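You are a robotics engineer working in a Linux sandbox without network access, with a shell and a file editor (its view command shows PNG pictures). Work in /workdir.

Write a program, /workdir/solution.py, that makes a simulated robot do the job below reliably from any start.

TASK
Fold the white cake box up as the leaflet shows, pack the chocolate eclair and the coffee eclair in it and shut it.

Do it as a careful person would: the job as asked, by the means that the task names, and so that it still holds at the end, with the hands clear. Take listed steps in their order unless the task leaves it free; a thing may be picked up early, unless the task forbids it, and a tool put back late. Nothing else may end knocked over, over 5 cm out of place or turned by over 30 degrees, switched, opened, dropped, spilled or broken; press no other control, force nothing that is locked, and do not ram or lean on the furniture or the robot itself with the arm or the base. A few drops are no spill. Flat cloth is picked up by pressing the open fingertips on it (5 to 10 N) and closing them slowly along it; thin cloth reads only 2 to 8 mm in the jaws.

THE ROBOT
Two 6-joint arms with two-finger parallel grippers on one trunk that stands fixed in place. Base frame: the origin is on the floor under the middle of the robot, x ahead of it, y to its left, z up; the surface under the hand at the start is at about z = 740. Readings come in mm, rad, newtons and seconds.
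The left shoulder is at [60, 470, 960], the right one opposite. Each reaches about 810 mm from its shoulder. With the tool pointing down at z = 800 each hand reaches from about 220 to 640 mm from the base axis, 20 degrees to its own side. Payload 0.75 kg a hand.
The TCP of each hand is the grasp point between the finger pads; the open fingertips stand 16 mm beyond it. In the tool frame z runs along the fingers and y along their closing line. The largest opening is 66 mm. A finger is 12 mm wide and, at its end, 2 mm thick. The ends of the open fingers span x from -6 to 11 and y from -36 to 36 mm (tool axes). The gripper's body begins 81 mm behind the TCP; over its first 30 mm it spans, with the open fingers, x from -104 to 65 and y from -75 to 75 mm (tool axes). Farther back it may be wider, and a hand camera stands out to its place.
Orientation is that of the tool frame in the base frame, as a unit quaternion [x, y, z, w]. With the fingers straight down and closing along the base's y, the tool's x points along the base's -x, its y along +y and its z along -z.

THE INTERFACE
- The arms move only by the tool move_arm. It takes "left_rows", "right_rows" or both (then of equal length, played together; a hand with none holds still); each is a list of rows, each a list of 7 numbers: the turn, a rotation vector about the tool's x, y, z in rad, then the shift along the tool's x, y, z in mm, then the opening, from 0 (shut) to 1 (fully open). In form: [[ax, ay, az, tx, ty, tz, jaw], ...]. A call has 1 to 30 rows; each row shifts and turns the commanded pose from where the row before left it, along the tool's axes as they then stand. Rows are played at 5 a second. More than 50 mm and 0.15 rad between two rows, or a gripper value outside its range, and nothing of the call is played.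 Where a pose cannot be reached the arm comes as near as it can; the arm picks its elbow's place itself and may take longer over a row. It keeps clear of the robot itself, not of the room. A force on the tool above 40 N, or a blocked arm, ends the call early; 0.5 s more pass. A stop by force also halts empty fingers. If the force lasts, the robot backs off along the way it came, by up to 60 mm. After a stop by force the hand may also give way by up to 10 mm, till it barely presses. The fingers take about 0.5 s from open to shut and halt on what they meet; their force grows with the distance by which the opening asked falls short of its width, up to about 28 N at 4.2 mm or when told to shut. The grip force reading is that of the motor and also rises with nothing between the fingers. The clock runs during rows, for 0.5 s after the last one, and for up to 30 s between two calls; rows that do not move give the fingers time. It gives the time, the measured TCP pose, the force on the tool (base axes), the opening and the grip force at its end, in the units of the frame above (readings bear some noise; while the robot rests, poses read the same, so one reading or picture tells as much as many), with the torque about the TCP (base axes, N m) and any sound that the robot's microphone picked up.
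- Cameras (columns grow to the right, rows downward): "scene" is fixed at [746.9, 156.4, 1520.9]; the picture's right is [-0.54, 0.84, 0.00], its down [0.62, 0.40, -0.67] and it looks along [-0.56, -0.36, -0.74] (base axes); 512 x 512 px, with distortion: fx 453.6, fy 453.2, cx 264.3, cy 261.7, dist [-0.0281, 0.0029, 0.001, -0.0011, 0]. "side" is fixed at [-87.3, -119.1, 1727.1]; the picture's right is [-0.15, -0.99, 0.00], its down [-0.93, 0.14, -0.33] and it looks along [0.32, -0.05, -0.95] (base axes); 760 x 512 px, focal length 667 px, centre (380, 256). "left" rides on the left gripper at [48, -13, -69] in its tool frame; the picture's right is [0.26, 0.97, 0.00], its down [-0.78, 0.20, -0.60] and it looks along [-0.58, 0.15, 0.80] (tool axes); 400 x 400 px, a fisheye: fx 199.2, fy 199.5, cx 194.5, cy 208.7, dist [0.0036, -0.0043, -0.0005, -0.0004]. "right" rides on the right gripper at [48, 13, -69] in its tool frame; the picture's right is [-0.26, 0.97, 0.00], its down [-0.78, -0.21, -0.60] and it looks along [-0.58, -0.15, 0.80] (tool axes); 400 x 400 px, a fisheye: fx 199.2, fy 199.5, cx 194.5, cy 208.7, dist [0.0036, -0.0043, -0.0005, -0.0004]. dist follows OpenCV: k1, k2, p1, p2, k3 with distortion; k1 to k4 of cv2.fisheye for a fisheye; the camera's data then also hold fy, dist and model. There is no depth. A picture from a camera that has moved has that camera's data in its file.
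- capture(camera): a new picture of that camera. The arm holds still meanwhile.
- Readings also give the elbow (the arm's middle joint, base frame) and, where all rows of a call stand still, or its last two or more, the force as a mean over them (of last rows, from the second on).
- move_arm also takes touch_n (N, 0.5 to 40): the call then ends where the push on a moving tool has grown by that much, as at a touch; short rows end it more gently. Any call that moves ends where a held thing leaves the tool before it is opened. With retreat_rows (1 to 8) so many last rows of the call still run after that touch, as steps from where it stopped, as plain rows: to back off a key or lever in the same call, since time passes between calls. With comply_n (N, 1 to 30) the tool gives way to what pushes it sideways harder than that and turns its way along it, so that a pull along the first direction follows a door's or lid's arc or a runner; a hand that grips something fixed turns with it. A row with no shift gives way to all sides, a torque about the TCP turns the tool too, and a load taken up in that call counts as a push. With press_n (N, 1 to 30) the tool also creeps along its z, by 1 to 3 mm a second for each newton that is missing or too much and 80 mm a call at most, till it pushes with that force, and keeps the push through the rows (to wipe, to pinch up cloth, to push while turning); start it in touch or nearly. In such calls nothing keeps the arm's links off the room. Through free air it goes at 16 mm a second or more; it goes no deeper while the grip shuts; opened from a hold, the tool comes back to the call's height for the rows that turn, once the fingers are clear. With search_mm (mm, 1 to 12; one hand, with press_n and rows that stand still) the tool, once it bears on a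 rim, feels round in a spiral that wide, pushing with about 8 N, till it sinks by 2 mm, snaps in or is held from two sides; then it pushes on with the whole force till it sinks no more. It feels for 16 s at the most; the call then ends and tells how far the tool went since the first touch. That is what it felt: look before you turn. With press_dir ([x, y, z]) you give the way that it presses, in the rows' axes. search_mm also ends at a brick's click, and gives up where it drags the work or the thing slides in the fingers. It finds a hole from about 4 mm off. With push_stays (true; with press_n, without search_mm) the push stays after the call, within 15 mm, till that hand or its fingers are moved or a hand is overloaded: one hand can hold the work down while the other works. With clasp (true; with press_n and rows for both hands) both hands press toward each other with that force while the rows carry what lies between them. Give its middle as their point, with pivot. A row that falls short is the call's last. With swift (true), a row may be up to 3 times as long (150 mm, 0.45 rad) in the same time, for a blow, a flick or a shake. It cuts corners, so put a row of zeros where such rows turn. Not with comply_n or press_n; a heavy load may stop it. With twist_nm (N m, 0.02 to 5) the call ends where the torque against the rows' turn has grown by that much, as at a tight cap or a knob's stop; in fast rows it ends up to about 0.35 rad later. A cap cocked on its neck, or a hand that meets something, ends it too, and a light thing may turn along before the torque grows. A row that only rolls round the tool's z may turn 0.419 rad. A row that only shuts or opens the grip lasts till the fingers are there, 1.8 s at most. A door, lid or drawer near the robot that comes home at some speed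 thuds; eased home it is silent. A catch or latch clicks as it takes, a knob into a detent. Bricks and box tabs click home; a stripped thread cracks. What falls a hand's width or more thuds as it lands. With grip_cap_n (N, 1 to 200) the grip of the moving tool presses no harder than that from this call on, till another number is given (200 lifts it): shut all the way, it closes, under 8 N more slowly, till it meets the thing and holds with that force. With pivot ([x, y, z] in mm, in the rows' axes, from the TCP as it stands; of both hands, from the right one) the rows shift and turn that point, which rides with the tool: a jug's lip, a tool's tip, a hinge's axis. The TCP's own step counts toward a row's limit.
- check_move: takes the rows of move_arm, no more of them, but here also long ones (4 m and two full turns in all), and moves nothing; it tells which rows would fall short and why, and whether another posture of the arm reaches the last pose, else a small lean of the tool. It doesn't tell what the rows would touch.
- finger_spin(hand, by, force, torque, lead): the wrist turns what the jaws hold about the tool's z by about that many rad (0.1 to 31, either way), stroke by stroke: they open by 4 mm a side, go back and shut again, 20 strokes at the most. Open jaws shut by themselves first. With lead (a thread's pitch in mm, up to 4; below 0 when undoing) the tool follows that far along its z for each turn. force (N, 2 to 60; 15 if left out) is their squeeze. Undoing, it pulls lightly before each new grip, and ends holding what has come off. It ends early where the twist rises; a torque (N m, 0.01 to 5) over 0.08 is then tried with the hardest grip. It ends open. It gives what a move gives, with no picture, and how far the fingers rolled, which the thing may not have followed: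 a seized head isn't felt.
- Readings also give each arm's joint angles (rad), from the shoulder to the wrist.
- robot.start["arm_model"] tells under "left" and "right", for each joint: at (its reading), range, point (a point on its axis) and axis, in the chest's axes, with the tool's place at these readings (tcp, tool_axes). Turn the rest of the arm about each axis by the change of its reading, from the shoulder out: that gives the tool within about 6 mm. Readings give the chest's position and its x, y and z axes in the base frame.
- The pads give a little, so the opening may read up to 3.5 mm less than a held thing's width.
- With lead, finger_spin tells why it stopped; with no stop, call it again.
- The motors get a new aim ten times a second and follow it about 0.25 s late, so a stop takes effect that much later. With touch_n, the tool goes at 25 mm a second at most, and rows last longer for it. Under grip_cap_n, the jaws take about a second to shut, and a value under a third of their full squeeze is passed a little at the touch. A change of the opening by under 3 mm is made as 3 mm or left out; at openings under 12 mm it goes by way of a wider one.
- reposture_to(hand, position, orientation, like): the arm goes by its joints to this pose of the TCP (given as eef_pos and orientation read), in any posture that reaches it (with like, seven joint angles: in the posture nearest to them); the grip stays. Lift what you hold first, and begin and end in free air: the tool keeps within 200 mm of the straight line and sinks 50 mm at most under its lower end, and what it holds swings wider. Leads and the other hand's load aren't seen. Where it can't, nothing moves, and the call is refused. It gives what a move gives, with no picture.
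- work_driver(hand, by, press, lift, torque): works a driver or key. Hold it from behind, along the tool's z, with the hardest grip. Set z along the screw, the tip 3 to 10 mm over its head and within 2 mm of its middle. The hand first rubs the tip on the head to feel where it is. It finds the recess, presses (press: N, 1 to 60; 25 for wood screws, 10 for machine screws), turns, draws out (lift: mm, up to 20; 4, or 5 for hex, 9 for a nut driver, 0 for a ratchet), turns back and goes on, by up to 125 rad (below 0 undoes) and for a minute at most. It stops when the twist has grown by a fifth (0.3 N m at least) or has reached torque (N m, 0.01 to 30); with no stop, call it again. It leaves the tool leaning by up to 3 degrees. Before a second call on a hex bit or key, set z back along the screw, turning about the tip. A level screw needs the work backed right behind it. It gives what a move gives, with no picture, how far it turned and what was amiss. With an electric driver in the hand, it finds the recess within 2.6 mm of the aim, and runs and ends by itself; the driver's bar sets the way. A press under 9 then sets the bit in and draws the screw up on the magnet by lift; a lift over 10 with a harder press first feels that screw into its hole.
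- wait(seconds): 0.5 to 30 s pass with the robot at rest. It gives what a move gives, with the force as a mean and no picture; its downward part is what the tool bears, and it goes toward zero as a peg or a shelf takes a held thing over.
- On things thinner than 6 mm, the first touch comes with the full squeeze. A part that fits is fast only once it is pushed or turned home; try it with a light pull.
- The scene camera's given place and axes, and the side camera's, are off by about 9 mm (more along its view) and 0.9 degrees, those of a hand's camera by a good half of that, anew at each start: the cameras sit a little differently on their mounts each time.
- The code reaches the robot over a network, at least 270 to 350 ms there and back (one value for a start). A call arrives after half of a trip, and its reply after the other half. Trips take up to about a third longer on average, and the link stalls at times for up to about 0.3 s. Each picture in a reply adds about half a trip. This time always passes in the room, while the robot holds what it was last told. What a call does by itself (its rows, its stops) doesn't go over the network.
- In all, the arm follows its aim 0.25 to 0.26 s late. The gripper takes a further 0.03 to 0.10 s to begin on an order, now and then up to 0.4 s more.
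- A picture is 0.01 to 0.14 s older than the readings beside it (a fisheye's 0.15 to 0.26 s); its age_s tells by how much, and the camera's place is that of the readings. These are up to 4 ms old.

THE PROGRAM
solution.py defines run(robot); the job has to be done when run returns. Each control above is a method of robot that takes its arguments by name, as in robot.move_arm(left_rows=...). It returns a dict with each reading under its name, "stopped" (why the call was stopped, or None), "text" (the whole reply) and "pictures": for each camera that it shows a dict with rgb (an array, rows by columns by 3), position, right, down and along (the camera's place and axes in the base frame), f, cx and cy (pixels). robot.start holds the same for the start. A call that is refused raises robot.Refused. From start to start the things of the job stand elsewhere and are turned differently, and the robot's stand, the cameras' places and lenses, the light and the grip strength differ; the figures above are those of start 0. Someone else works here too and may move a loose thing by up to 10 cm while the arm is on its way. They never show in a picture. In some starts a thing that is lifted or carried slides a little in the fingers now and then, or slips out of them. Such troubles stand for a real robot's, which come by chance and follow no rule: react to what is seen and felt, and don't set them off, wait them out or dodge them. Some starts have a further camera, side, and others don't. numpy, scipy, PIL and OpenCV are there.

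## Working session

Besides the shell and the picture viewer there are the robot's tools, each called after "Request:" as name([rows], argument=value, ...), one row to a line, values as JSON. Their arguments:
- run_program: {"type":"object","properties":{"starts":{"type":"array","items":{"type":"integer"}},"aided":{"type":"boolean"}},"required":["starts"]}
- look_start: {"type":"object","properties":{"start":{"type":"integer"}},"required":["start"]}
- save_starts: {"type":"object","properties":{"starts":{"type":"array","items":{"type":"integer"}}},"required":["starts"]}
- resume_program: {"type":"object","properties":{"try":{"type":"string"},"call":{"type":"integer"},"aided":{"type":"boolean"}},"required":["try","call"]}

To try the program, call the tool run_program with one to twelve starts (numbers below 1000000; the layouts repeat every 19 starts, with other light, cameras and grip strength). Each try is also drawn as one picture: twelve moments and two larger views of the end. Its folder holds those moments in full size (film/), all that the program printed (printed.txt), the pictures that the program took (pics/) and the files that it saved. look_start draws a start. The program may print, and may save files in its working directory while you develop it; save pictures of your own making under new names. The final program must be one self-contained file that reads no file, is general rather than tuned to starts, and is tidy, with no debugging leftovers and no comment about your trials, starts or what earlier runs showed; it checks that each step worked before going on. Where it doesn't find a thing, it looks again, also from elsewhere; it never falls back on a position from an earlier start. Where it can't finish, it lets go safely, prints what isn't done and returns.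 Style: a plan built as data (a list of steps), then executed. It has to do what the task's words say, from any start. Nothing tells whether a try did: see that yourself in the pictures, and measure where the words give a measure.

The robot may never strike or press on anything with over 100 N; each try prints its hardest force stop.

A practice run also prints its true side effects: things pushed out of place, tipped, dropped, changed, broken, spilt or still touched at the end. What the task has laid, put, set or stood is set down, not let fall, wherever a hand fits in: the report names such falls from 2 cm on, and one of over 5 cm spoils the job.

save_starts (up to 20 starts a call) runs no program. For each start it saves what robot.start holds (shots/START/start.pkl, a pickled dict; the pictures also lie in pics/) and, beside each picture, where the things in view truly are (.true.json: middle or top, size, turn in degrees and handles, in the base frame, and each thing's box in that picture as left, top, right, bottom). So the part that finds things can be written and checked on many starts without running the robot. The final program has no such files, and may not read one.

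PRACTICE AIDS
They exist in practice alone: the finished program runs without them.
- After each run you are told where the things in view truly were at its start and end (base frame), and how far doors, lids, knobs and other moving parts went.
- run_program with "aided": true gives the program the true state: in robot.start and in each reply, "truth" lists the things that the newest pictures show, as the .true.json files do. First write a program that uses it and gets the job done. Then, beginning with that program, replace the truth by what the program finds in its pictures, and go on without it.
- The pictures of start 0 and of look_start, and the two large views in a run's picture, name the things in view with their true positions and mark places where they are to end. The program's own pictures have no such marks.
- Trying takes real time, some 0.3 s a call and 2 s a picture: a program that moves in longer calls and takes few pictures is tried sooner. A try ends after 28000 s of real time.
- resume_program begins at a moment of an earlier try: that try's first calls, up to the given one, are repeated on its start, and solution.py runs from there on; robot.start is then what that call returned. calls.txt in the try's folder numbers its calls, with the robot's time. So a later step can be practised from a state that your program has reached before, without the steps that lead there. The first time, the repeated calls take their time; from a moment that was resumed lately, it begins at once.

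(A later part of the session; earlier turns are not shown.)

```bash
cd /workdir/dev && cat job.py plan.py
```

```text
# ---------------------------------------------------------------- the workplace

PARK = {"left": pose(down(), [280, 470, 1000]), "right": pose(down(), [280, -470, 1000])}
LOOKOUTS = [PARK, {"left": pose(down(-40), [300, 250, 1020]), "right": pose(down(), [275, -220, 1020])},
            {"left": pose(down(-90), [400, 330, 1040]), "right": pose(down(90), [380, -480, 1040])}]
# Views of the flat blank: the point looked at, the hand's yaw and lean, and the camera's distance.
CALIBRATION_VIEWS = {
    "right": [((60, -30), 0, (-25, 10), 290), ((20, -20), 50, (-10, 10), 300), ((20, -110), -40, (-15, 10), 250),
              ((0, -120), 90, (0, 25), 250), ((70, -90), 0, (10, 0), 200), ((20, 70), -80, (0, 10), 250)],
    "left": [((0, 110), -90, (0, -5), 290), ((20, 90), -45, (-10, -20), 260), ((0, 110), -125, (10, -10), 270),
             ((0, 70), -90, (15, -30), 230), ((40, 110), -10, (-10, -25), 240), ((0, 30), 60, (0, -25), 250)]}
# Outermost points of a hand, from its fingertips: fingers, rail, the two cameras and the wrist.
HAND_POINTS = np.array([(x, sign * y, z) for sign in (1, -1) for x, y, z in [
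    (0, 26, 0), (-21, 43, -45), (14, 43, -45), (-28, 75, -97), (28, 75, -97), (-60, 24, -97), (-85, 24, -97),
    (-108, 24, -97), (61, 28, -82), (-108, 24, -140), (-45, 45, -230), (45, 45, -230)]], float)
USUAL_PLACE = np.array([385.0, -190.0, 0.0])
HOVER = 115.0
SLACK = 0.3


def lack(margin, wanted):
    """0 with the wanted margin to spare, 1 with none, and more beyond."""
    return (max(0.0, wanted - margin) / wanted) ** 2


class Bench(Rig):
    """The robot at the table, with what it knows of the box, the leaflet and the tray."""

    def __init__(self, robot):
        super().__init__(robot)
        self.cameras, self.fixed = [name for name in robot.start["pictures"] if name not in HANDS], {}
        self.box = self.leaflet = self.tray = self.holder = self.seen_from = None
        self.calibrated, self.packed, self.outcomes = False, [], []

    # Looking

    def view(self, camera, rough=False):
        """A new picture; rough where the camera's pose is still to be found."""
        picture = self.call("capture", camera=camera)["pictures"][camera]
        if camera in HANDS:
            view = View(picture, self.arms[camera].camera(), (0.08, 20.0) if rough else (0.003, 1.0))
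        else:
            view = View(picture, camera_pose(picture), (0.02, 10.0)) if rough else View(picture, self.fixed[camera], (0.004, 4.0))
        view.clear = view.outside([body for hand, arm in self.arms.items()
                                   for body in arm.bodies()[:2 if hand == camera else None]])
        if camera not in HANDS:
            view.clear *= view.off_trunk()
        return view

    def observe(self, *hands):
        """Updates the belief about the box from these hands' cameras and the fixed ones."""
        fit = recognise_box([self.view(camera) for camera in (*hands, *self.fixed)], self.box, self.outcomes)
        if fit.found.sum() < 0.45 * fit.wanted.sum() + 15:
            raise Blocked("the box does not look as expected")
        self.box = fit.box

    def inspect(self, hand, T, gap=None):
        """Hovers over a pose in the box frame and looks at the box from there."""
        arm = self.arms[hand]
        for _ in range(3):
            goal = arm.within_reach(self.world(at_height(T, self.headroom(hand))))
            distance, angle = apart(goal, arm.aim)
            if self.seen_from == hand and distance < 20 and angle < 0.3:
                return
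            self.travel(hand, goal, gap, self.headroom(hand), rest=3)
            self.observe(hand)
            self.seen_from = hand

    # Moving in the box frame

    def world(self, stop):
        B = on_table(self.box.place)
        return (B @ stop[0], stop[1]) if isinstance(stop, tuple) else B @ stop

    def where(self, hand):
        return inv(on_table(self.box.place)) @ self.arms[hand].aim

    def move(self, hand, *stops, **options):
        self.seen_from = None
        self.go(hand, *map(self.world, stops), **options)

    def trace(self, hand, course, **options):
        self.seen_from = None
        self.play({hand: [self.world(goal) for goal in course]}, **options)

    def bear(self, hand, force, rest=None):
        """Sets the hand's push (box frame), and lets it build up or fade for so many rows."""
        self.arms[hand].push = turn_z(self.box.place[2]) @ force
        if rest:
            self.go(hand, self.arms[hand].aim, rest=rest)

    def headroom(self, hand):
        """How high the fingertips travel; the right hand's way leads over the lid."""
        if self.box is None or hand == "left":
            return HOVER
        return max(HOVER, self.box.rim()[:, 2].max() - TABLE + 45)

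    def park(self, hand):
        if self.holder and self.holder[0] == hand:
            self.bear(hand, 0 * Z, rest=2)
            self.holder = None
        if apart(self.arms[hand].aim, PARK[hand])[0] > 15 or self.arms[hand].adrift:
            self.travel(hand, PARK[hand], SPAN, self.headroom(hand))

    def hold(self, holder):
        """Pins the box's floor to the table with the open fingertips of one hand; None lets it go."""
        if self.holder is holder:
            return
        if self.holder:
            self.park(self.holder[0])
        if holder:
            hand, T = holder
            self.park(other(hand))
            self.inspect(hand, T, 50)
            self.move(hand, (at_height(T, 13), 50), step=18, rest=0)
            self.move(hand, T, step=4, rest=0)
            self.holder = holder
            self.bear(hand, -19 * Z, rest=3)

    def back_off(self):
        """Takes the pushes off, opens the jaws a little and draws both hands away."""
        self.holder = None
        for hand, arm in self.arms.items():
            arm.push, arm.trim = 0 * Z, np.zeros(6)
            if arm.aim[2, 3] < TABLE + self.headroom(hand) - 5:
                here = arm.within_reach(arm.tip())
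                self.go(hand, (here, min(SPAN, arm.width + 12)), rest=4)
                self.go(hand, arm.within_reach(here @ pose(p=[0, 0, -15])), (arm.within_reach(here @ pose(p=[0, 0, -30])), SPAN),
                        arm.within_reach(here @ pose(p=[0, 0, -50])), step=8)
            self.park(hand)

    # Choosing where the box lies

    def from_leaflet(self, points):
        """How far the nearest of the points stays from the leaflet."""
        local = apply(inv(on_table(self.leaflet)), points)
        ahead = local @ np.cross(LEAFLET_SLOPE, Y)
        return np.max([ahead, np.abs(local[:, 1]) - LEAFLET_HALF, local[:, 2] - LEAFLET_TOP], 0).min()

    def room(self, points):
        """How far the nearest of the points stays from the leaflet and from the tray with its eclairs."""
        x, y, z = apply(inv(on_table(self.tray)), points).T
        return min(self.from_leaflet(points), np.max([np.abs(x) - TRAY_HALF[0], np.abs(y) - TRAY_HALF[1], z - 27], 0).min())

    def strain(self, hand, T):
        """How ill a pose suits an arm: by its reach, its joints' ranges, its own stand and its wrist's dead point."""
        arm = self.arms[hand]
        q, reach = arm.joints_for(T), REACH - np.linalg.norm(arm.stretch(T))
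        if q is None:
            return 10 + max(0.0, -reach)
        C = forward(hand, q)
        stand = apply(C, [0, 0, -94])[0] - 238 - 20 * abs(C[0, 1]) + 0.4 * max(0.0, C[2, 3] - TABLE - 30)
        return max(lack(reach, 25), lack(stand, 16), lack(np.degrees(np.minimum(q - Q_LOW, Q_HIGH - q).min()) - 2, 8),
                   0.8 * lack(np.degrees(abs(q[4])), 18))

    def trouble(self, place, poses, rim=np.zeros((1, 3))):
        """How ill a place of the box suits some poses of the hands and the box's rim (both in the box frame)."""
        B = on_table(place)
        points = np.concatenate([apply(B @ T, HAND_POINTS) for _, T in poses])
        parts = [self.strain(hand, B @ T) for hand, T in poses]
        parts += [lack(self.room(points), 18), lack(self.room(apply(B, rim)) - 3, 14)]
        return max(parts) + 0.2 * np.mean(parts)

    def best_place(self, poses, next_poses, rim):
        def cost(place):
            now = self.trouble(place, poses, rim)
            usual = (((place - USUAL_PLACE) / [250, 300, 60]) ** 2).sum()
            return now + usual + 0.2 * (min(1.5, self.trouble(place, next_poses, rim)) if now < 2 else 1.5)

        places = np.array(list(product(range(345, 440, 15), range(-320, -90, 22), range(-24, 19, 6))), float)
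        place = min(places, key=cost)
        return min(place + np.array(list(product((-6, 0, 6), (-9, 0, 9), (-2.5, 0, 2.5)))), key=cost)

    def make_room(self, poses, next_poses, slack):
        """Moves the box, if it lies worse for these poses of the hands than it could, by more than the slack."""
        rim = apply(inv(on_table(self.box.place)), self.box.rim())[::3]
        if self.trouble(self.box.place, poses) < 1.5 * slack:
            return
        place = self.best_place(poses, next_poses or poses, rim)
        for slack in (slack, SLACK, SLACK):
            if self.trouble(self.box.place, poses) < max(1.5 * slack, self.trouble(place, poses) + slack):
                return
            self.hold(None)
            self.park("left")
            (self.carry if self.box.angles["far side"] > 70 else self.drag)(on_table(place))

    def drag(self, goal):
        """Slides the blank along the table under the fingertips."""
        grip = pose(down(), [0, -50, BOARD])
        self.inspect("right", grip, SPAN)
        self.move("right", (grip, SPAN), step=12, rest=0)
        self.bear("right", -12 * Z, rest=2)
        self.go("right", goal @ grip, step=8, turn=0.03, rest=2)
        self.box.place = place_of(self.arms["right"].tip() @ inv(grip))
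        self.bear("right", 0 * Z, rest=1)
        self.inspect("right", grip)

    def carry(self, goal):
        """Slides the box along the table by its far side wall."""
        grip = pose(down(90), [82.5, 0, 28])
        self.inspect("right", grip, 30)
        self.move("right", (shifted(grip, [30 * np.cos(np.radians(self.box.angles["far side"])), 0, 42]), 34), rest=0)
        self.move("right", grip, step=14)
        self.settle("right")
        self.move("right", (grip, 0), rest=4, grip_cap_n=20)
        self.go("right", goal @ grip, step=10, turn=0.04, rest=2)
        self.settle("right")
        self.box.place = place_of(self.arms["right"].tip() @ inv(grip))
        self.go("right", (goal @ grip, 30), rest=2)
        self.inspect("right", grip)


def other(hand):
    return HANDS[1 - HANDS.index(hand)]


# ---------------------------------------------------------------- finding the things and calibrating


def sight_blank(view, place, reach):
    """Finds the flat blank in one view: its place as seen, the camera in the box frame and the information on that."""
    box = Box(place)
    shift_box([view], box, reach, max(reach / 6, min(reach / 3, 12.0)))
    information = fit_box([view], box, (12, 6, 3, 2), play=(60.0, 60.0, 10.0))
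    found, wanted = support(view, box).sum(1)
    if found > 0.6 * wanted + 13:
        return box.place, inv(view.T @ on_table(box.place)), information
    return None


def lookouts(bench):
    """Takes the hands to one lookout after another."""
    for lookout in LOOKOUTS:
        for hand in HANDS:
            bench.travel(hand, lookout[hand], SPAN, rest=3)
        yield


def look_round(bench):
    """Finds the blank and the leaflet roughly, from afar."""
    bench.box, seated = None, []
    for _ in lookouts(bench):
        for view in [bench.view(name, rough=True) for name in (*bench.cameras, *HANDS)]:
            sighting = sight_blank(view, USUAL_PLACE, 230.0)
            if sighting:
                bench.box = bench.box or Box(sighting[0])
                view.T = inv(on_table(bench.box.place) @ sighting[1])
                seated.append(view)
        if seated:
            bench.leaflet, likeness = find_leaflet(seated, bench.box)
            if likeness > LEAFLET_LIKENESS:
                return
    raise Blocked("the blank or the leaflet is not in sight")


def calibration_pose(bench, hand, point, yaw, lean, distance):
    """The pose nearest to the wanted one that the arm takes easily, well clear of the leaflet."""
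    R, camera = down(yaw, lean), inv(TIP) @ MOUNT[hand]
    T = pose(R, apply(on_table(bench.box.place), [*point, 0]) - R @ apply(camera, Z * distance))
    T = at_height(T, max(T[2, 3], TABLE + 80))
    for shift in sorted(product(range(-180, 121, 12), range(-240, 241, 20), (0, 25, 50)), key=np.linalg.norm):
        if bench.strain(hand, shifted(T, shift)) < 0.3 and bench.from_leaflet(apply(shifted(T, shift), HAND_POINTS)) > 45:
            return shifted(T, shift)
    return PARK[hand]


def calibrate_arms(bench):
    """Looks at the flat blank from several poses of each hand, and fits the arms' errors and the blank's place."""
    mounts, shots = {}, []
    for hand in HANDS[::-1]:
        for way in CALIBRATION_VIEWS[hand]:
            bench.travel(hand, calibration_pose(bench, hand, *way), SPAN, 75, rest=3)
            shots.append((hand, bench.arms[hand].q, bench.view(hand, rough=True)))
        bench.park(hand)
        mounts[hand] = fit_mount(hand, [view.picture for name, _, view in shots if name == hand])
    arms, place = {hand: (np.zeros(6), MOUNT[hand] @ twist(mounts[hand][0])) for hand in HANDS}, bench.box.place
    for reach, needed in ((70.0, 1), (24.0, 1), (12.0, 4)):
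        sightings = []
        for hand, q, view in shots:
            view.T = inv(forward(hand, q + arms[hand][0]) @ arms[hand][1])
            sighting = sight_blank(view, place, reach)
            sightings += [(hand, q, *sighting[1:])] if sighting else []
        if min(sum(name == hand for name, *_ in sightings) for hand in HANDS) < needed:
            raise Blocked("a hand's camera saw too little of the blank")
        arms, place = calibrate(mounts, sightings, place)
    for hand, arm in bench.arms.items():
        arm.offsets, arm.mount = arms[hand]
        arm.rebase()
    bench.box, bench.fixed = Box(place), {}


def survey(bench, attempt):
    """Finds the things, and calibrates both arms and all cameras on the flat blank."""
    look_round(bench)
    calibrate_arms(bench)
    views = []
    for _ in lookouts(bench):
        for name in set(bench.cameras) - set(bench.fixed):
            sighting = sight_blank(bench.view(name, rough=True), bench.box.place, 48.0)
            if sighting:
                bench.fixed[name] = on_table(bench.box.place) @ sighting[1]
        latest = [bench.view(name) for name in (*HANDS, *bench.fixed)]
        views += latest
        (bench.leaflet, leaflet), (bench.tray, tray) = find_leaflet(views, bench.box), find_tray(latest, bench.box)
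        if leaflet > LEAFLET_LIKENESS and tray > 0.25:
            break
    else:
        raise Blocked("the leaflet or the tray is not in sight")
    bench.travel("right", calibration_pose(bench, "right", *CALIBRATION_VIEWS["right"][0]), SPAN, rest=3)
    sighting = sight_blank(bench.view("right"), bench.box.place, 24.0)
    if not sighting or np.linalg.norm(sighting[0] - bench.box.place) > 7:
        raise Blocked("the blank was moved meanwhile")
    bench.calibrated = True


# ---------------------------------------------------------------- the plan

# act(bench, attempt, *things) makes one attempt, and done(bench) judges it by what was last seen. poses are
# those that the hands must be able to take (box frame); holder is the hand that pins the box down meanwhile;
# outcomes are the states that an attempt may leave the box in.
Step = namedtuple("Step", "words act things done poses holder tries outcomes", defaults=[()])


def at_least(**angles):
    return lambda bench: all(bench.box.angles[name.replace("_", " ")] >= angle for name, angle in angles.items())


def stands(name, angle):
    return lambda bench: bench.box.angles[name] >= angle


def holds(count):
    return lambda bench: len(bench.packed) >= count


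def taking(hand, *goals):
    return [(hand, goal[0] if isinstance(goal, tuple) else goal) for goal in goals]


def raising(words, wall, angle):
    return Step(words, raise_wall, (wall, angle), stands(wall.name, angle), wall.poses(), None, 22)


def build_plan():
    """The leaflet's steps in their order, with the packing before the last."""
    left_ahead = ("left", pose(down(90, (5, -35)), [0, 60, BOARD]))
    left_inside = ("left", pose(down(90, (5, -33)), [0, 22, BOARD]))
    right_upright = ("right", pose(down(-90, (0, 25)), [0, -25, BOARD]))
    right_leaning = ("right", pose(down(-90, (0, 25)), [0, -8, BOARD]))
    sides = [Wall("far side", 81.5, 0, 0, 49, 90, 25, 152), Wall("near side", -81.5, 0, 180, 49, -90, 25, 152)]
    inner = Wall("top", 0, 135.6, 90, 53, -90, 32)
    wings = [Wall("far wing", 77.2, -232, 0, 40, 90, 25, 168), Wall("near wing", -77.2, -232, 180, 40, -90, 25, 168)]
    flap = Wall("flap", 0, -299.1, -90, 40, 90, 12)
    back_ears = [Ear(f"{side} back ear", "right", (0, 10), 14) for side in SIDES]
    front_ears = [Ear("far front ear", "left", (12, -32), 25), Ear("near front ear", "left", (0, -30), 25)]

    rolling = (taking("left", on_inner(0, 64, 0), on_inner(45, 56, 0), scoop(150, 4), on_front(5), on_front(82))
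               + taking("left", *[scoop(*key) for key in ROLL], PINCH) + taking("right", on_roll(60, 80, 54)))
    lifting = taking("right", on_flap(0, 59, 0), on_flap(54, 59, 0), from_behind(-330, 12),
                     *[behind_lid(*key) for key in BACK_UP[1:]])
    packing = taking("left", *[pose(down(90, (0, -24)), slot + 6 * Z) for slot in SLOTS])
    shutting = taking("left", BACKSTOP, shoehorn(69, 55)) + taking("right", behind_lid(42, 9, 50, 60, 18, 64), on_corner(84))
    finishing = lifting + packing + shutting

    return [
        Step("find the things and calibrate", survey, (), lambda bench: bench.calibrated, [], None, 3),
        *[raising(f"stand the {wall.name} wall up", wall, 76) for wall in sides],
        *[Step(f"fold the {ear.name} in", fold_ear, (ear,), stands(ear.name, 55), ear.poses(), holder, 4,
               [{ear.name: (0, 8)}])
          for ears, holder in ((back_ears, left_ahead), (front_ears, right_upright)) for ear in ears],
        raising("lift the inner wall's edge", inner, 57),
        Step("lift the front wall off the table", lift_front, (), stands("front", 15), rolling, right_leaning, 3),
        Step("roll the inner wall into its slots", roll_front, (), is_latched, rolling, right_leaning, 6,
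             (LATCHED, SPRUNG)),
        *[raising(f"stand the lid's {wall.name} up", wall, 86) for wall in wings],
        raising("stand the lid's flap up", flap, 51),
        Step("set the back ears square", overfold_ears, (back_ears,), at_least(far_back_ear=80, near_back_ear=80),
             finishing, left_inside, 2),
        Step("lift the lid off the table", lift_lid, (),
             lambda bench: bench.box.angles["back"] + bench.box.angles["lid"] > 11, finishing, left_inside, 3),
        Step("raise the back wall", raise_back, (), stands("back", 30), finishing, left_inside, 3),
        Step("pack the first eclair", pack_eclair, (1,), holds(1), packing, None, 7),
        Step("pack the second eclair", pack_eclair, (2,), holds(2), packing, None, 7),
        Step("shut the lid", shut_lid, (), is_shut, shutting, None, 4, (SHUT, AJAR)),
    ]


def needs(step):
    return step.poses + ([step.holder] if step.holder else [])


def perform(bench, step, following):
    """Attempts a step till it is seen to be done; False if it never is."""
    bench.outcomes, slack = step.outcomes, SLACK
    for attempt in range(step.tries):
        try:
            if step.poses:
                bench.make_room(needs(step), needs(following), slack)
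            slack = SLACK
            bench.hold(step.holder)
            step.act(bench, attempt, *step.things)
            if step.done(bench):
                return True
        except Blocked as reason:
            print(f"{step.words}: {reason}")
            slack = 0.01 if isinstance(reason, OutOfReach) else SLACK
            recover(bench)
    return False


def recover(bench):
    """Draws both hands clear and looks at the box afresh."""
    for _ in range(3):
        try:
            bench.back_off()
            if bench.calibrated:
                bench.observe(*HANDS)
            return
        except Blocked as reason:
            print(f"drawing back: {reason}")


def run(robot):
    bench, plan = Bench(robot), build_plan()
    for index, step in enumerate(plan):
        if not perform(bench, step, plan[min(index + 1, len(plan) - 1)]):
            recover(bench)
            print("Not done:", "; ".join(step.words for step in plan[index:]))
            return
    print("The box is folded, packed and shut.")
```

```bash
cd /workdir/dev && sed -n 1,290p ops.py
```

```text
# ---------------------------------------------------------------- standing a wall up with one hand


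class Wall:
    """A wall that the right hand folds up alone, one finger on the floor inside it and one outside.

    Its frame lies on the crease, with x outward. bend is how far the hand tilts with the wall in its jaws, and
    peak, if any, the angle to which the wall is laid over after that."""

    def __init__(self, name, u, v, heading, height, yaw, bend, peak=None):
        self.name, self.height, self.yaw, self.bend, self.peak = name, height, yaw, bend, peak
        self.frame, self.wide = pose(turn_z(heading), [u, v, 0]), min(SPAN, height + 17)
        self.times_bent = 0

    def astride(self, tilt, gap, inset, z=BOARD, jaws=None):
        """The inner finger stands inset before the crease, and the outer one gap from it, tilt degrees up."""
        T = self.frame @ by_finger(down(self.yaw, (tilt, 0)), (-inset, 0, z), np.sign(self.yaw), gap)
        return T, gap if jaws is None else jaws

    def gripped(self, tilt, radius, gap=0):
        """The wall is in the jaws, radius from the crease, and leans inward by tilt."""
        return self.frame @ pose(rot(-Y * np.radians(tilt)), Z * BOARD / 2) @ pose(down(self.yaw), Z * radius), gap

    def squeezed(self, angle, squeeze=2.0):
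        """The inner finger stands well inside, and the outer one bends the wall over to the angle."""
        c, s = np.cos(np.radians(angle)), np.sin(np.radians(angle))
        x, z = 46 + 31 * c + 1.5 * s, 31 * s - 1.5 * c - 1.5
        return self.astride(np.degrees(np.arctan2(z, x)), np.hypot(x, z), 46, jaws=np.hypot(x, z) - squeeze)

    def lookout(self):
        return self.astride(0, 60, 20)[0]

    def poses(self):
        goals = [self.astride(-6, self.wide, self.wide - self.height - 7), self.astride(20, 50, 4), self.astride(42, 45, 3),
                 self.gripped(0, 12), self.gripped(self.bend, 18)]
        return [("right", T) for T, _ in goals + ([self.squeezed(130)] if self.peak else [])]


def land(bench, wall, tilt, gap, inset, push, z=BOARD):
    bench.move("right", wall.astride(tilt, gap, inset, 60), rest=0)
    bench.move("right", wall.astride(tilt, gap, inset, z + 9), step=14)
    bench.settle("right")
    bench.move("right", wall.astride(tilt, gap, inset, z), step=3, rest=0)
    bench.bear("right", -push * Z, rest=3)


def let_wall_go(bench, wall, tilt, gap, inset):
    here = bench.where("right")
    bench.bear("right", 0 * Z)
    bench.move("right", here, here, wall.astride(tilt, gap, inset, 5), wall.astride(0, gap, inset, 25), rest=0)


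def lift_edge(bench, wall, angle, attempt):
    """Slides the outer finger up to the flat wall's edge, squeezes, pulls and tilts, which starts the crease."""
    wide, inset, jaws = wall.wide, wall.wide - wall.height, wall.height + 4
    tilt = (-2.1, -2.9, -1.3)[attempt % 3] + 0.6 * min(angle, 3)
    top = 37 if wall.name == "top" else 29
    bench.box.expect(wall.name, 14, 10)
    land(bench, wall, -6, wide, inset - 7, 4, 0.105 * wide)
    bench.move("right", wall.astride(-6, wide, inset + 3, 0.105 * wide), step=2)
    bench.move("right", wall.astride(tilt, wide, inset + 3), turn=0.03, rest=0)
    bench.bear("right", -21 * Z - 4 * wall.frame[:3, 0], rest=3)
    bench.bear("right", -21 * Z - 9 * wall.frame[:3, 0])
    bench.move("right", wall.astride(tilt, wide - 3, inset + 1, jaws=jaws), rest=4, grip_cap_n=13)
    bench.move("right", wall.astride(19, wide - 5, inset, jaws=jaws), turn=0.05, rest=2)
    bench.move("right", wall.astride(top, wide - 6, inset + 2, jaws=jaws), turn=0.03, rest=18)
    let_wall_go(bench, wall, top, wide, inset + 2)


def lift_further(bench, wall, angle):
    """With the inner finger in the crease, swings the wall higher by its edge."""
    gap = 4 + wall.height * np.cos(np.radians(angle)) + (1.5 - 0.087 * wall.height) * np.sin(np.radians(angle))
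    wide = min(SPAN, gap + 12)
    bench.box.expect(wall.name, angle + 12, 12)
    land(bench, wall, 0, wide, 4, 14)
    bench.move("right", wall.astride(0, gap, 4, jaws=gap - 9), rest=5, grip_cap_n=12)
    gap = bench.arms["right"].width - 2.5
    bench.move("right", wall.astride(42, gap, 3, jaws=gap - 9), turn=0.05, rest=28)
    let_wall_go(bench, wall, 42, wide, 3)


def bend_in_jaws(bench, wall, angle):
    """Shuts the jaws on the half-raised wall and holds it beyond upright, since card springs back."""
    gap = wall.height * np.cos(np.radians(min(angle, 80))) + 14
    wall.times_bent += 1
    bench.box.expect(wall.name, 0.6 * (88 + wall.bend), 14)
    bench.move("right", wall.astride(0, gap, 3, 60), rest=0)
    bench.move("right", wall.astride(0, gap, 3, 9), step=14)
    bench.move("right", wall.astride(0, 3, 3, 11, jaws=0), step=1.5, rest=3, grip_cap_n=28)
    radius = max(18.0, bench.arms["right"].tip()[2, 3] - TABLE)
    bench.bear("right", -3 * Z)
    bench.trace("right", [wall.gripped(tilt, radius) for tilt in (*np.arange(0, wall.bend, 3.5), wall.bend)], rest=2)
    bench.wait(9)
    bench.bear("right", 0 * Z)
    bench.move("right", *[wall.gripped(tilt, radius) for tilt in np.linspace(wall.bend, 0, 9)])
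    bench.move("right", wall.gripped(0, radius, 30), wall.gripped(0, 70, 30), rest=0)


def bend_flat(bench, wall):
    """Lays the wall far over the panel it hangs on, so that it springs back to upright."""
    inset = 56 - wall.height / 2
    bench.box.expect(wall.name, 88, 12)
    for ear in sorted(with_children([wall.name]) - {wall.name}):
        bench.box.expect(ear, -2, 8)
    if wall.name == "near wing":
        bench.box.expect("far wing", 92, 8)
    bench.move("right", wall.astride(15, SPAN, inset, 60), rest=0)
    bench.move("right", wall.astride(15, SPAN, inset, 12), step=14)
    bench.settle("right")
    bench.move("right", wall.astride(15, SPAN, 46, 10), wall.astride(15, SPAN, 46), step=4, rest=0)
    bench.bear("right", -22 * Z, rest=3)
    bench.move("right", wall.astride(20, 62, 46), rest=0, grip_cap_n=28)
    bench.trace("right", [wall.squeezed(angle) for angle in np.linspace(80, wall.peak, 23)], rest=3)
    bench.wait(8)
    bench.move("right", *[wall.squeezed(angle, 0) for angle in np.linspace(wall.peak, 108, 6)], rest=0)
    here = bench.where("right")
    bench.bear("right", 0 * Z)
    bench.move("right", here, here, wall.astride(25, SPAN, 46, 8), wall.astride(15, SPAN, 46, 70), rest=0)


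def raise_wall(bench, attempt, wall, goal):
    """One stage of standing a wall up, chosen by how far up it is."""
    bench.park("left")
    bench.inspect("right", wall.lookout(), SPAN)
    angle = max(0.0, bench.box.angles[wall.name])
    if angle >= goal:
        return
    if angle < 13:
        lift_edge(bench, wall, angle, attempt)
    elif angle < 39:
        lift_further(bench, wall, angle)
    elif wall.peak and angle > 63 - 6 * wall.times_bent:
        bend_flat(bench, wall)
    else:
        bend_in_jaws(bench, wall, angle)
    bench.inspect("right", wall.lookout(), SPAN)


# ---------------------------------------------------------------- the ears


class Ear:
    """An ear of a standing side wall, swung inward between the half-open fingers of one hand."""

    def __init__(self, name, hand, lean, gap):
        self.name, self.hand, self.lean, self.gap = name, hand, lean, gap
        self.corner = np.array([1 if "far" in name else -1, 1 if "front" in name else -1, 0])

    def axes(self, angle):
        """The ear's direction from its crease, and the way it is pushed."""
        c, s = np.cos(np.radians(angle)), np.sin(np.radians(angle))
        return self.corner * [-s, c, 0], self.corner * [-c, -s, 0]

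    def forked(self, angle, z=17.0, play=0.0, splay=1.8):
        along, push = self.axes(angle)
        R = down(self.corner[0] * self.corner[1] * (angle - 90), self.lean)
        point = self.corner * [81.5 + splay, 83.3, 0] + Z * z + 44 * along - (BOARD / 2 + play) * push
        return by_finger(R, point, -np.sign(R[:, 1] @ push), self.gap), self.gap

    def prodded(self, angle, z=32.0, play=0.0):
        along, push = self.axes(angle)
        return pose(down(0, (0, 18)), self.corner * [82.5, 83.3, 0] + Z * z + 40 * along - (9 + play) * push), 0

    def poses(self):
        return [(self.hand, self.forked(angle)[0]) for angle in (0, 45, 90, 132)]


def fold_ear(bench, attempt, ear):
    hand, loose = ear.hand, ear.gap / 2
    bench.inspect(hand, ear.forked(0)[0], ear.gap)
    first = float(np.clip(bench.box.angles[ear.name], -20, 80))
    bench.box.expect(ear.name, 74, 25)
    splay = 47 * np.cos(np.radians(bench.box.angles[ear.name.split()[0] + " side"]))
    bench.move(hand, ear.forked(first, 87, loose - BOARD / 2, splay), rest=0)
    bench.move(hand, ear.forked(first, 58, loose - BOARD / 2, splay), step=14)
    bench.settle(hand)
    bench.move(hand, ear.forked(first, 40, loose - BOARD / 2, splay), ear.forked(first, 17, loose / 2), step=8)
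    bench.trace(hand, [ear.forked(angle) for angle in np.arange(first, 136, 3)])
    bench.wait(8)
    bench.trace(hand, [ear.forked(angle, 17, loose * min(1, (135 - angle) / 30)) for angle in range(135, 80, -6)])
    bench.move(hand, ear.forked(81, 75, loose), step=14, rest=0)
    bench.inspect(hand, ear.forked(90)[0])


def overfold_ears(bench, attempt, ears):
    """Bends the back ears far in, so that they stand square and leave the back wall room."""
    bench.inspect("right", ears[0].prodded(70)[0], 0)
    for ear in ears:
        bench.box.expect(ear.name, 90, 6)
        bench.move("right", ear.prodded(66, 100, 5), rest=0)
        bench.move("right", ear.prodded(66, 32, 5), step=14)
        bench.trace("right", [ear.prodded(angle) for angle in range(70, 156, 5)], rest=25)
        bench.trace("right", [ear.prodded(angle) for angle in range(150, 69, -10)])
        bench.move("right", ear.prodded(70, 100), rest=0)
    bench.inspect("right", ears[-1].prodded(70)[0])


# ---------------------------------------------------------------- the front wall


def on_inner(front, inner, gap, off=0.0):
    """The inner wall is between the left hand's jaws."""
    frame = panel_poses({"front": front, "top": inner})["inner"]
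    return frame @ pose(rot(-X * np.pi / 2) @ down(0, (15, 0)), [-8, 164 + off, BOARD / 2]), gap


def lift_front(bench, attempt):
    """Lifts the front wall by the inner wall till it stays off the table, so that a finger fits under it."""
    bench.inspect("left", on_inner(0, 64, 0, 20)[0], 34)
    front, inner = max(0.0, bench.box.angles["front"]), bench.box.angles["top"]
    bench.box.expect("front", 22, 12)
    bench.box.expect("top", inner, 8)
    bench.box.expect("near side", bench.box.angles["near side"] - 3, 8)
    bench.move("left", on_inner(front, inner, 34, 55), rest=0)
    bench.move("left", on_inner(front, inner, 34), step=12)
    bench.settle("left")
    bench.move("left", on_inner(front, inner, 0), rest=3, grip_cap_n=28)
    arc = [on_inner(front + (45 - front) * t, inner + (56 - inner) * t, 0) for t in np.linspace(0, 1, 21)]
    bench.follow("left", [bench.world(goal) for goal in arc])
    bench.wait(7)
    bench.move("left", on_inner(35, 59, 0), on_inner(26, inner, 0), step=3, rest=0)
    bench.move("left", on_inner(26, inner, 34), on_inner(26, inner, 34, 55), rest=0)
    bench.inspect("left", scoop(170, 0)[0], SPAN)


def scoop(v, z, tilt=45, gap=SPAN, lean=0):
    """The left hand, aslant, with its lower finger at a point before the front wall and the other over it."""
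    return by_finger(down(0, (lean, -tilt)), (-12, v, z), 1, gap), gap


def on_front(angle):
    c, s = np.cos(np.radians(angle)), np.sin(np.radians(angle))
    return scoop(86.6 + 38 * c + 1.5 * s, max(4.5, 1.5 + 38 * s - 1.5 * c), np.interp(angle, (50, 82), (45, 62)))


ROLL = [(93.4, 39, 65, 43, 0), (97.6, 37, 44, 38, 0), (94.2, 35.7, 29, 39, 2), (90.2, 31, 19, 38, 6),
        (88.5, 24, 16, 35, 10), (88, 19, 14, 29, 14), (88, 17, 10, 18, 18), (88, 17, 6, 11, 22)]
LATCHED = {"top": (178, 3), **dict.fromkeys(("front", "far side", "near side", "far front ear", "near front ear"), (89, 3))}
SPRUNG = {"top": (98, 14), "front": (52, 10), **dict.fromkeys(("far side", "near side", "far front ear", "near front ear"), (82, 6))}
PINCH = pose(down(0, (30, 0)), [-26, 82.5, 15])


def on_roll(u, v, z, lean=(-20, 20)):
    return pose(down(-90, lean), [u, v, z]), 0


def press_roll(bench, u, v, lean, force):
    bench.move("right", on_roll(u, v, 68, lean), step=12, grip_cap_n=200)
    bench.settle("right")
    bench.move("right", on_roll(u, v, 54, lean), step=2.5, rest=0)
    bench.bear("right", -force * Z, rest=16)
    bench.bear("right", 0 * Z, rest=3)
    bench.move("right", on_roll(u, v, 75, lean), step=12, rest=0)


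def roll_over(bench):
    """The left hand swings the front wall up and rolls the inner wall over the ears; the right presses it home."""
    front, clicks = bench.box.angles["front"], bench.clicks
    first = max(5.0, front - 14)
    v, z = 99 + 49 * np.cos(np.radians(front)), max(4.5, 38 * np.sin(np.radians(first)))
    bench.box.expect("front", 35, 12)
    bench.box.expect("top", 68, 8)
    bench.move("left", scoop(v + 45, z + 45), rest=0, grip_cap_n=200)
    bench.move("left", scoop(v + 6, z + 6), step=12)
    bench.settle("left")
    bench.move("left", scoop(v, z), on_front(first), step=3)
    bench.follow("left", [bench.world(on_front(angle)) for angle in np.arange(first, 83, 3)], patience=2)
    for key in ROLL:
        bench.follow("left", bench.arms["left"].course([bench.world(scoop(*key))], 2, 0.025), patience=2)
    bench.move("left", (PINCH, 8), step=2, turn=0.03, rest=4)
    bench.box = bench.box.supposing({**LATCHED, "top": (166, 6)})
    bench.bear("right", 0 * Z, rest=2)
    bench.holder = None
    bench.move("right", shifted(bench.where("right"), [0, -20, 70]), rest=0)
    bench.bear("left", -8 * Z, rest=2)
    for v in (80, 78, 82, 76, 80):
        if bench.arms["left"].width < 11:
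            bench.move("left", (PINCH, 0), grip_cap_n=11)
        bench.move("right", on_roll(60, 50, 110), rest=3)
        bench.observe("right")
        press_roll(bench, 60, v, (-20, 20), 31)
        if bench.clicks > clicks:
            break
    bench.move("right", on_roll(30, -40, HOVER), rest=0)
    bench.bear("left", 0 * Z, rest=2)
    bench.move("left", (shifted(bench.where("left"), 6 * Y), SPAN), rest=6)
```

```bash
cd /workdir/dev && sed -n 291,600p ops.py; cat shim.py
```

```text
def is_latched(bench):
    return bench.box.angles["front"] > 82 and bench.clicks > 0


def roll_front(bench, attempt):
    """Rolls the front wall unless it is latched, and presses on it till both tabs have clicked."""
    bench.inspect("left", scoop(170, 0)[0], SPAN)
    if not is_latched(bench):
        roll_over(bench)
    bench.park("left")
    bench.hold(None)
    for u in (0, 45, -45):
        bench.inspect("right", on_roll(0, 80, 0, (0, -4))[0], 0)
        if bench.box.angles["front"] < 80 or u and bench.clicks > 1:
            break
        press_roll(bench, u, 80, (0, -4), 27)
    bench.inspect("right", on_roll(0, 80, 0, (0, -4))[0])
    if is_latched(bench):
        bench.box = bench.box.supposing({name: (angle, 0) for name, (angle, _) in LATCHED.items()})


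# ---------------------------------------------------------------- the back wall and the lid


def lid_point(back, lid, length, off):
    """A point so far along the lid from its crease, and so far off its outer face."""
    return apply(panel_poses({"back": back, "lid": lid})["lid"], [0, -135.5 - length, -off])


def behind_lid(back, lid, length, tilt, off, gap=0):
    """The right hand's upper fingertip at a point of the lid's outer face."""
    return by_finger(down(0, (0, tilt)), lid_point(back, lid, length, off), 1, gap), gap


def lid_course(keys, gap, step):
    course = []
    for a, b in zip(np.array(keys, float), np.array(keys[1:], float)):
        distance, angle = apart(behind_lid(*a, gap)[0], behind_lid(*b, gap)[0])
        count = int(max(distance / step, angle / 0.05, 1))
        course += [behind_lid(*(a + (b - a) * k / count), gap) for k in range(1, count + 1)]
    return course


def on_flap(lift, flap, gap, off=0.0):
    """The lid's flap is between the jaws, with the lid lifted by so many degrees."""
    frame = panel_poses({"back": 0.45 * lift, "lid": 0.55 * lift, "flap": flap})["flap"]
    return frame @ pose(rot(X * np.pi / 2) @ down(), [0, -313.1 - off, BOARD / 2]), gap


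def from_behind(v, z, tilt=50, gap=0):
    return pose(down(0, (0, tilt)), [0, v, z]), gap


def lift_lid(bench, attempt):
    """Lifts the lid by its flap till it stays off the table, so that a finger fits under it."""
    flap = bench.box.angles["flap"]
    bench.inspect("right", on_flap(0, 80, 0)[0], 30)
    first = max(0.0, bench.box.angles["back"] + bench.box.angles["lid"])
    bench.box.expect("back", 11, 8)
    bench.box.expect("lid", 6, 8)
    bench.move("right", on_flap(first, flap, 30, 60), rest=0)
    bench.move("right", on_flap(first, flap, 30), step=14)
    bench.settle("right")
    bench.move("right", on_flap(first, flap, 0), rest=3, grip_cap_n=20)
    bench.trace("right", [on_flap(lift, flap, 0) for lift in np.linspace(first, 54, 22)], rest=30)
    bench.trace("right", [on_flap(lift, flap, 0) for lift in range(51, 20, -3)])
    bench.move("right", on_flap(20, flap, 30), on_flap(20, flap, 30, 60), rest=0)
    bench.inspect("right", from_behind(-340, 0, 20)[0])


BACK_UP = [(3, 7, 128, 50, 2), (25, 25, 115, 62, 2), (45, 28, 70, 62, 2), (70, 28, 40, 60, 2), (92, 32, 30, 55, 1)]


def raise_back(bench, attempt):
    """Pushes the back wall upright from under the lid."""
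    bench.inspect("right", from_behind(-340, 0, 20)[0], 0)
    bench.box.expect("back", 42, 12)
    bench.box.expect("lid", 9, 8)
    bench.move("right", from_behind(-330, 12), rest=0, grip_cap_n=200)
    bench.move("right", from_behind(-262, 12), step=10, rest=0)
    bench.trace("right", lid_course(BACK_UP, 0, 3.5), rest=2)
    bench.wait(8)
    bench.trace("right", lid_course([BACK_UP[-1], (45, 15, 40, 58, 6)], 0, 6), rest=0)
    bench.move("right", from_behind(-300, 80), rest=0)
    bench.inspect("right", from_behind(-300, 0, 20)[0])


def on_corner(lid):
    """The right hand spans the back edge: one finger behind the upright back wall, one on the lid."""
    low, high = np.array([0, -88.3, 42]), lid_point(90, lid, 48, 0)
    _, v, z = high - low
    return pose(down(0, (0, np.degrees(np.arctan2(z, v)))), (low + high) / 2), np.hypot(v, z)


def shoehorn(v, z):
    """The left hand's fingers as a ramp for the flap, their inner corner at a point."""
    return pose(down(90, (0, -17)), [0, v + 4.6, z - 1.4]), 56


SHUT = {"back": (88, 2), "lid": (86, 8), "flap": (88, 4), "far wing": (90, 2), "near wing": (90, 2)}
AJAR = {"back": (58, 10), "lid": (30, 14), "flap": (60, 8)}
BACKSTOP = pose(down(90, (0, -35)), [0, 90, 43])


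def swing_lid(bench):
    """Swings the lid over against the left hand's backing, tucks the flap in and presses the lid home."""
    bench.move("left", (shifted(BACKSTOP, [0, 25, 40]), 56), shifted(BACKSTOP, 10 * Y), step=12)
    bench.settle("left")
    bench.move("left", BACKSTOP, step=3)
    back, lid, flap = (bench.box.angles[name] for name in ("back", "lid", "flap"))
    length = next((l for l in range(50, 120, 5) if lid_point(back, lid, l, 18)[2] > 61), 120)
    keys = [(back, lid, length, 60, 18), (back + 3, lid, length, 60, 2), (max(70, back + 6), lid + 8, 40, 55, 2),
            (91, lid + 14, 36, 46, 1), (91, 56, 44, 38, 1), (91, 66, 50, 31, 1)]
    start, gap = behind_lid(*keys[0], 64)
    bench.move("right", (shifted(start, [0, -300 - start[1, 3], 25]), gap), rest=0)
    bench.move("right", start, step=14)
    bench.trace("right", lid_course(keys, 64, 2.5), rest=2)
    bench.move("right", on_corner(67), step=2, turn=0.02, rest=3, grip_cap_n=200)
    bench.move("left", shifted(BACKSTOP, [0, 30, 10]), shoehorn(112, 80), step=12)
    bench.settle("left")
    bench.bear("left", -6 * Y)
    bench.move("left", shoehorn(95, 77), shoehorn(82, 68), shoehorn(69, 62), step=3, rest=2)

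    def together(lids, vs, zs):
        bench.play({"left": [bench.world(shoehorn(v, z)) for v, z in zip(vs, zs)],
                    "right": [bench.world(on_corner(angle)) for angle in lids]}, rest=2)

    together(np.linspace(67, 70, 4), [69] * 4, np.linspace(62, 55, 4))
    bench.bear("right", -10 * Z + 3 * Y)
    lids = np.linspace(70, 84, 18)
    together(lids, np.maximum(69, 69 + 1.2 * (lids - 77)), [55] * len(lids))
    bench.bear("left", 0 * Z)
    bench.move("left", shoehorn(100, 66), step=4, rest=0)
    bench.move("left", shoehorn(95, 82), shoehorn(60, 80), step=8, rest=0)
    bench.move("left", shoehorn(60, 54), step=3, rest=0)
    bench.bear("left", -4 * Z, rest=8)
    bench.bear("left", 0 * Z)
    bench.move("left", shoehorn(75, 85), step=6, rest=0)
    bench.bear("right", 0 * Z, rest=2)
    bench.move("right", shifted(bench.where("right"), [0, -10, 40]), step=5, rest=0)
    bench.move("right", shifted(bench.where("right"), [0, -120, 40]), rest=0)
    bench.move("left", shoehorn(170, 100), rest=0)


def is_shut(bench):
    return bench.box.angles["back"] > 80 and bench.box.angles["back"] + bench.box.angles["lid"] > 174


def shut_lid(bench, attempt):
    """Shuts the lid unless it is shut, and looks whether it stays so with the hands clear."""
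    bench.park("left")
    bench.inspect("right", from_behind(-300, 0, 20)[0], 64)
    bench.inspect("left", shifted(BACKSTOP, 25 * Y), 56)
    if not is_shut(bench):
        swing_lid(bench)
    for hand in HANDS:
        bench.park(hand)
    bench.wait(5)
    bench.inspect("left", pose(down(-90, (0, -20)), [0, 150, 0]))
    bench.park("left")


# ---------------------------------------------------------------- the eclairs

SLOTS = [np.array([u, -8.0, BOARD]) for u in (31, -31)]
ECLAIR_SOLE = np.array(list(product((-14, 14), (-50, 50), [0])), float)
OVER_BOX = pose(down(-90, (0, -12)), [0, 30, 0])


def from_walls(points):
    """How far the nearest of the points (box frame) stays from the box's walls."""
    u, v, z = points.T
    return np.maximum(z - 54, np.abs(np.maximum(np.abs(u) - 82, np.abs(v) - 83)) - 5).min()


def packed_places(bench):
    return [place_of(bench.world(T)) for T in bench.packed]


def count_packed(bench):
    """Looks into the box and notes the eclairs that lie on its floor, clear of where the wings and the flap go."""
    bench.inspect("left", OVER_BOX, SPAN)
    view, seen, bench.packed = bench.view("left"), [], []
    for _ in range(2):
        place, likeness = find_eclair(view, bench.box.place, (63, 49), seen)
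        T = inv(on_table(bench.box.place)) @ on_table(place)
        seen.append(place)
        if likeness > 0.42 and np.all(np.abs(apply(T, ECLAIR_SOLE) + 4 * Y) < 77):
            bench.packed.append(T)


def find_loose_eclair(bench):
    """Looks for an eclair outside the box: over the tray first, then farther round and toward the box."""
    tray, found = bench.tray[:2], []
    for centre in (tray, (tray + bench.box.place[:2]) / 2, tray + [0, 110], tray + [100, 0], tray - [100, 0],
                   bench.box.place[:2]):
        bench.travel("left", pose(down(-60), [max(centre[0] + 10, 260), centre[1] - 25, TABLE + 150]), SPAN, HOVER, rest=3)
        found.append(find_eclair(bench.view("left"), centre, (126, 126), packed_places(bench)))
        if found[-1][1] > 0.58:
            break
    place, likeness = max(found, key=lambda find: find[1])
    if likeness < 0.36:
        raise Blocked("no loose eclair is in sight")
    return place


def choose_grasp(bench, place, slant):
    """The hand's pose in the eclair's frame, about so aslant, and the eclair's pose in the box, that suit the arm."""
    B = on_table(bench.box.place)
    slots = [max(SLOTS, key=lambda slot: abs(slot[0] - bench.packed[0][0, 3]))] if bench.packed else SLOTS

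    def cost(choice):
        grasp, slot = choice
        poses = (on_table(place) @ grasp, B @ slot @ grasp)
        a, b = map(bench.arms["left"].joints_for, poses)
        wrench = 0 if a is None or b is None else 0.04 * ((a - b) ** 2).sum()
        return wrench + 4 * grasp[0, 2] ** 2 + (grasp[1, 2] - slant) ** 2 + sum(
            bench.strain("left", T) + lack(from_walls(apply(inv(B) @ T, HAND_POINTS)), 8)
            + lack(bench.from_leaflet(apply(T, HAND_POINTS)), 20) for T in poses)

    grasps = [pose(down(yaw, lean), Z * (5 + 0.3 * abs(lean[0])))
              for yaw in (90, -90) for lean in product(range(-18, 19, 6), range(-30, 31, 6))]
    return min(product(grasps, [pose(turn_z(yaw), slot) for slot in slots for yaw in (0, 180)]), key=cost)


def take_eclair(bench, place, grasp):
    """Comes down on an eclair, looking at it on the way, and takes it gently by its sides; returns the hand's pose."""
    bench.travel("left", at_height(on_table(place) @ grasp, TABLE + 90), 56, HOVER, rest=3)
    for reach, height in ((35, 38), (9, 0)):
        seen, likeness = find_eclair(bench.view("left"), place, (reach, reach), packed_places(bench), 0.004)
        turn = (seen[2] - place[2] + 90) % 180 - 90
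        if likeness < 0.36 or abs(turn) > 15:
            raise Blocked("the eclair is no longer where it was seen")
        place = np.array([*seen[:2], place[2] + turn])
        on_tray = np.all(np.abs(apply(inv(on_table(bench.tray)), [*place[:2], TABLE])[:2]) < TRAY_HALF + 10)
        pick = shifted(on_table(place) @ grasp, Z * (4 if on_tray else 1))
        bench.go("left", shifted(pick, height * Z), step=8, rest=2)
        bench.settle("left")
    bench.go("left", (pick, 0), rest=8, grip_cap_n=4)
    return pick


def check_hold(bench):
    if not 18 < bench.arms["left"].width < 40:
        raise Blocked("the jaws hold no eclair")


def set_down(bench, goal, grasp):
    """Carries the held eclair level over the box's walls, lowers it till the hand is at the goal and lets it go."""
    def level(T):
        return arm.within_reach(at_height(on_table(place_of(T @ inv(grasp))) @ grasp, TABLE + 80))

    arm = bench.arms["left"]
    check_hold(bench)
    bench.rise("left", 80, step=10, rest=0)
    check_hold(bench)
    bench.play({"left": [(level(T), 0) for T, _ in arm.swing(at_height(goal, TABLE + 80), 0)]}, rest=3)
    check_hold(bench)
    bench.go("left", shifted(goal, 24 * Z), step=10)
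    bench.settle("left")
    check_hold(bench)
    bench.go("left", shifted(goal, Z), step=4, rest=2)
    bench.go("left", (arm.aim, 46), rest=4)
    bench.rise("left", 80, step=10, rest=0)


def pack_eclair(bench, attempt, count):
    """Moves one eclair into the box; if the way there is blocked, puts it back."""
    bench.park("right")
    count_packed(bench)
    if len(bench.packed) >= count:
        return
    place = find_loose_eclair(bench)
    grasp, slot = choose_grasp(bench, place, (0.0, 0.35, -0.35)[attempt % 3])
    pick = take_eclair(bench, place, grasp)
    try:
        set_down(bench, bench.world(slot @ grasp), grasp)
    except Blocked:
        set_down(bench, pick, grasp)
        raise
    count_packed(bench)


# ---- development shim
import pickle, base64, sys, traceback, time as _time
LOG, TRUE, COUNT, MARK = [], {}, [0], {}
SHORT = {'left side':'far side','right side':'near side','left front ear':'far front ear','right front ear':'near front ear','left back ear':'far back ear','right back ear':'near back ear','left lid wing':'far wing','right lid wing':'near wing','front wall':'front','wall top':'top','inner wall':'inner','back wall':'back','lid flap':'flap','white cake box':'box'}
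def _truth(r):
    for t in r.get('truth') or []:
        n = t['name'].replace('white cake box ', ''); TRUE[SHORT.get(n, n)] = t
def _where():
    f, out = sys._getframe(2), []
    while f:
        out.append(f'{f.f_code.co_name}:{f.f_lineno}'); f = f.f_back
    return out
def _entry(s, kind, **kw):
    LOG.append(dict(kind=kind, n=COUNT[0], t=MARK.get('t', 0), truth=dict(TRUE), cpu=_time.process_time(), box=deepcopy(s.box.__dict__) if getattr(s, 'box', None) else None, **kw)); return LOG[-1]
_call = Rig.call
def call(s, control, **kw):
    COUNT[0] += 1
    try: r = _call(s, control, **kw)
    except Blocked as e:
        _entry(s, 'refused', why=str(e), stack=_where()); raise
    _truth(r); MARK['t'] = r.get('time_s', MARK.get('t', 0))
    e = _entry(s, 'pic' if control == 'capture' else 'move', control=control, stack=_where(), r={k: v for k, v in r.items() if k not in ('pictures', 'truth')},
               arms={h: deepcopy(a.__dict__) for h, a in s.arms.items()})
    if control == 'capture':
        e.update(cam=kw['camera'], pic={k: v for k, v in r['pictures'][kw['camera']].items() if k != 'rgb'}, fixed=dict(s.fixed), leaflet=s.leaflet, tray=s.tray)
    return r
Rig.call = call
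def true_box():
    b = TRUE['box']; return np.array([b['centre'][0], b['centre'][1], (b['yaw'] + 360) % 360 - 180])
_observe = Bench.observe
def observe(s, *hands):
    prior = deepcopy(s.box.__dict__)
    AGREE.clear(); t0 = _time.process_time()
    try: _observe(s, *hands)
    except Blocked:
        _entry(s, 'observe', prior=prior, ok=False, hands=hands, agree=list(AGREE))
        if 'place' not in FLAGS: raise
        s.box.doubts = {n: min(d, 3.0) for n, d in s.box.doubts.items()}
    else: _entry(s, 'observe', prior=prior, ok=True, hands=hands, agree=list(AGREE))
    if 'angles' in FLAGS and TRUE:
        for n in s.box.angles:
            if n in TRUE: s.box.angles[n] = float(TRUE[n]['now'])
        if 'inner' in TRUE and 'top' in TRUE: s.box.angles['top'] += float(TRUE['inner']['now'])
    if TRUE and 'dB' not in MARK: MARK['dB'] = on_table(s.box.place) @ inv(on_table(true_box()))
    if 'place' in FLAGS and TRUE:
        s.box.place = place_of(MARK['dB'] @ on_table(true_box()))
Bench.observe = observe
AGREE = []
_track = track_box
def track_box(*a):
    r = _track(*a); AGREE.append((int(r.found.sum()), int(r.wanted.sum()))); return r
_find_eclair = find_eclair
def find_eclair(views, centre, reach, others=(), pull=0.0):
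    found = _find_eclair(views, centre, reach, others, pull)
    LOG.append(dict(kind='eclair', n=COUNT[0], t=MARK.get('t', 0), truth=dict(TRUE), box=None, found=found, args=(centre, reach, list(others))))
    if 'eclair' not in FLAGS: return found
    ps = [place_of(MARK['dB'] @ on_table([*t['centre'][:2], (t['yaw'] + 90) % 180 - 90])) for n, t in TRUE.items() if 'eclair' in n]
    ps = [p for p in ps if np.all(np.abs(p[:2] - np.array(centre[:2])) < np.array(reach) + 10) and all(np.linalg.norm(p[:2] - o[:2]) > 20 for o in others)]
    return (min(ps, key=lambda p: np.linalg.norm(p[:2] - found[0][:2])), 0.9) if ps else (found[0], 0.0)
def _save(bench):
    d = {k: v for k, v in bench.__dict__.items() if k not in ('robot', 'arms', 'box')}
    return pickle.dumps(dict(d=d, arms={h: a.__dict__ for h, a in bench.arms.items()}, box=bench.box.__dict__ if bench.box else None, n=COUNT[0], truth=TRUE, mark=MARK))
class Stop(BaseException): pass
_plan = build_plan
def build_plan():
    def spy(i, step):
        def act(bench, attempt, *things):
            if MARK.get('moved') != COUNT[0] and 'nomark' not in FLAGS and LOG and LOG[-1]['kind'] != 'move': bench.wait(0.5)
            _entry(bench, 'attempt', step=i, words=step.words, attempt=attempt, state=_save(bench))
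            MARK['step'] = i
            if i > LAST: raise Stop()
            try: step.act(bench, attempt, *things)
            except Blocked as e:
                _entry(bench, 'blocked', step=i, why=str(e)); raise
            _entry(bench, 'acted', step=i, done=bool(step.done(bench)))
        return step._replace(act=act)
    plan = [spy(i, s) for i, s in enumerate(_plan())]
    MARK_PLAN[:] = plan
    return plan[FIRST:]
MARK_PLAN = []
_init = Bench.__init__
def init(s, robot):
    _truth(robot.start)
    if not STATE:
        _init(s, robot)
        if 'noside' in FLAGS or ('halfside' in FLAGS and int(abs(robot.start['left_eef_pos'][0]) * 10) % 2): s.cameras = [c for c in s.cameras if c != 'side']
        return
    st = pickle.loads(base64.b64decode(STATE))
    s.__dict__.update(st['d']); s.robot = robot; s.arms = {h: Arm(h) for h in HANDS}
    for h in HANDS: s.arms[h].__dict__.update(st['arms'][h])
    s.box = Box(np.zeros(3)); s.box.__dict__.update(st['box']); s.box.angles['top'] += s.box.angles.pop('inner', 0); s.box.doubts.pop('inner', 0); s.cameras = list(s.fixed); COUNT[0] = st['n']; MARK.update(st['mark'])
    TRUE.update({**st['truth'], **TRUE}); BENCH.append(s)
Bench.__init__ = init
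BENCH = []
_perform = perform
def perform(bench, step, following):
    if bench.holder and BENCH:
        BENCH.clear()
        for p in MARK_PLAN:
            if p.holder and p.holder[0] == bench.holder[0] and np.allclose(p.holder[1], bench.holder[1]): bench.holder = p.holder
    return _perform(bench, step, following) or ('goon' in FLAGS and MARK.get('step', 0) > 6 and (recover(bench) or True))
_run = run
def run(robot):
    try: globals().get('experiment', _run)(robot)
    except Stop: print('stopped for practice')
    except Exception: print(traceback.format_exc()[-900:])
    finally: pickle.dump(LOG, open('log.pkl', 'wb'))
```

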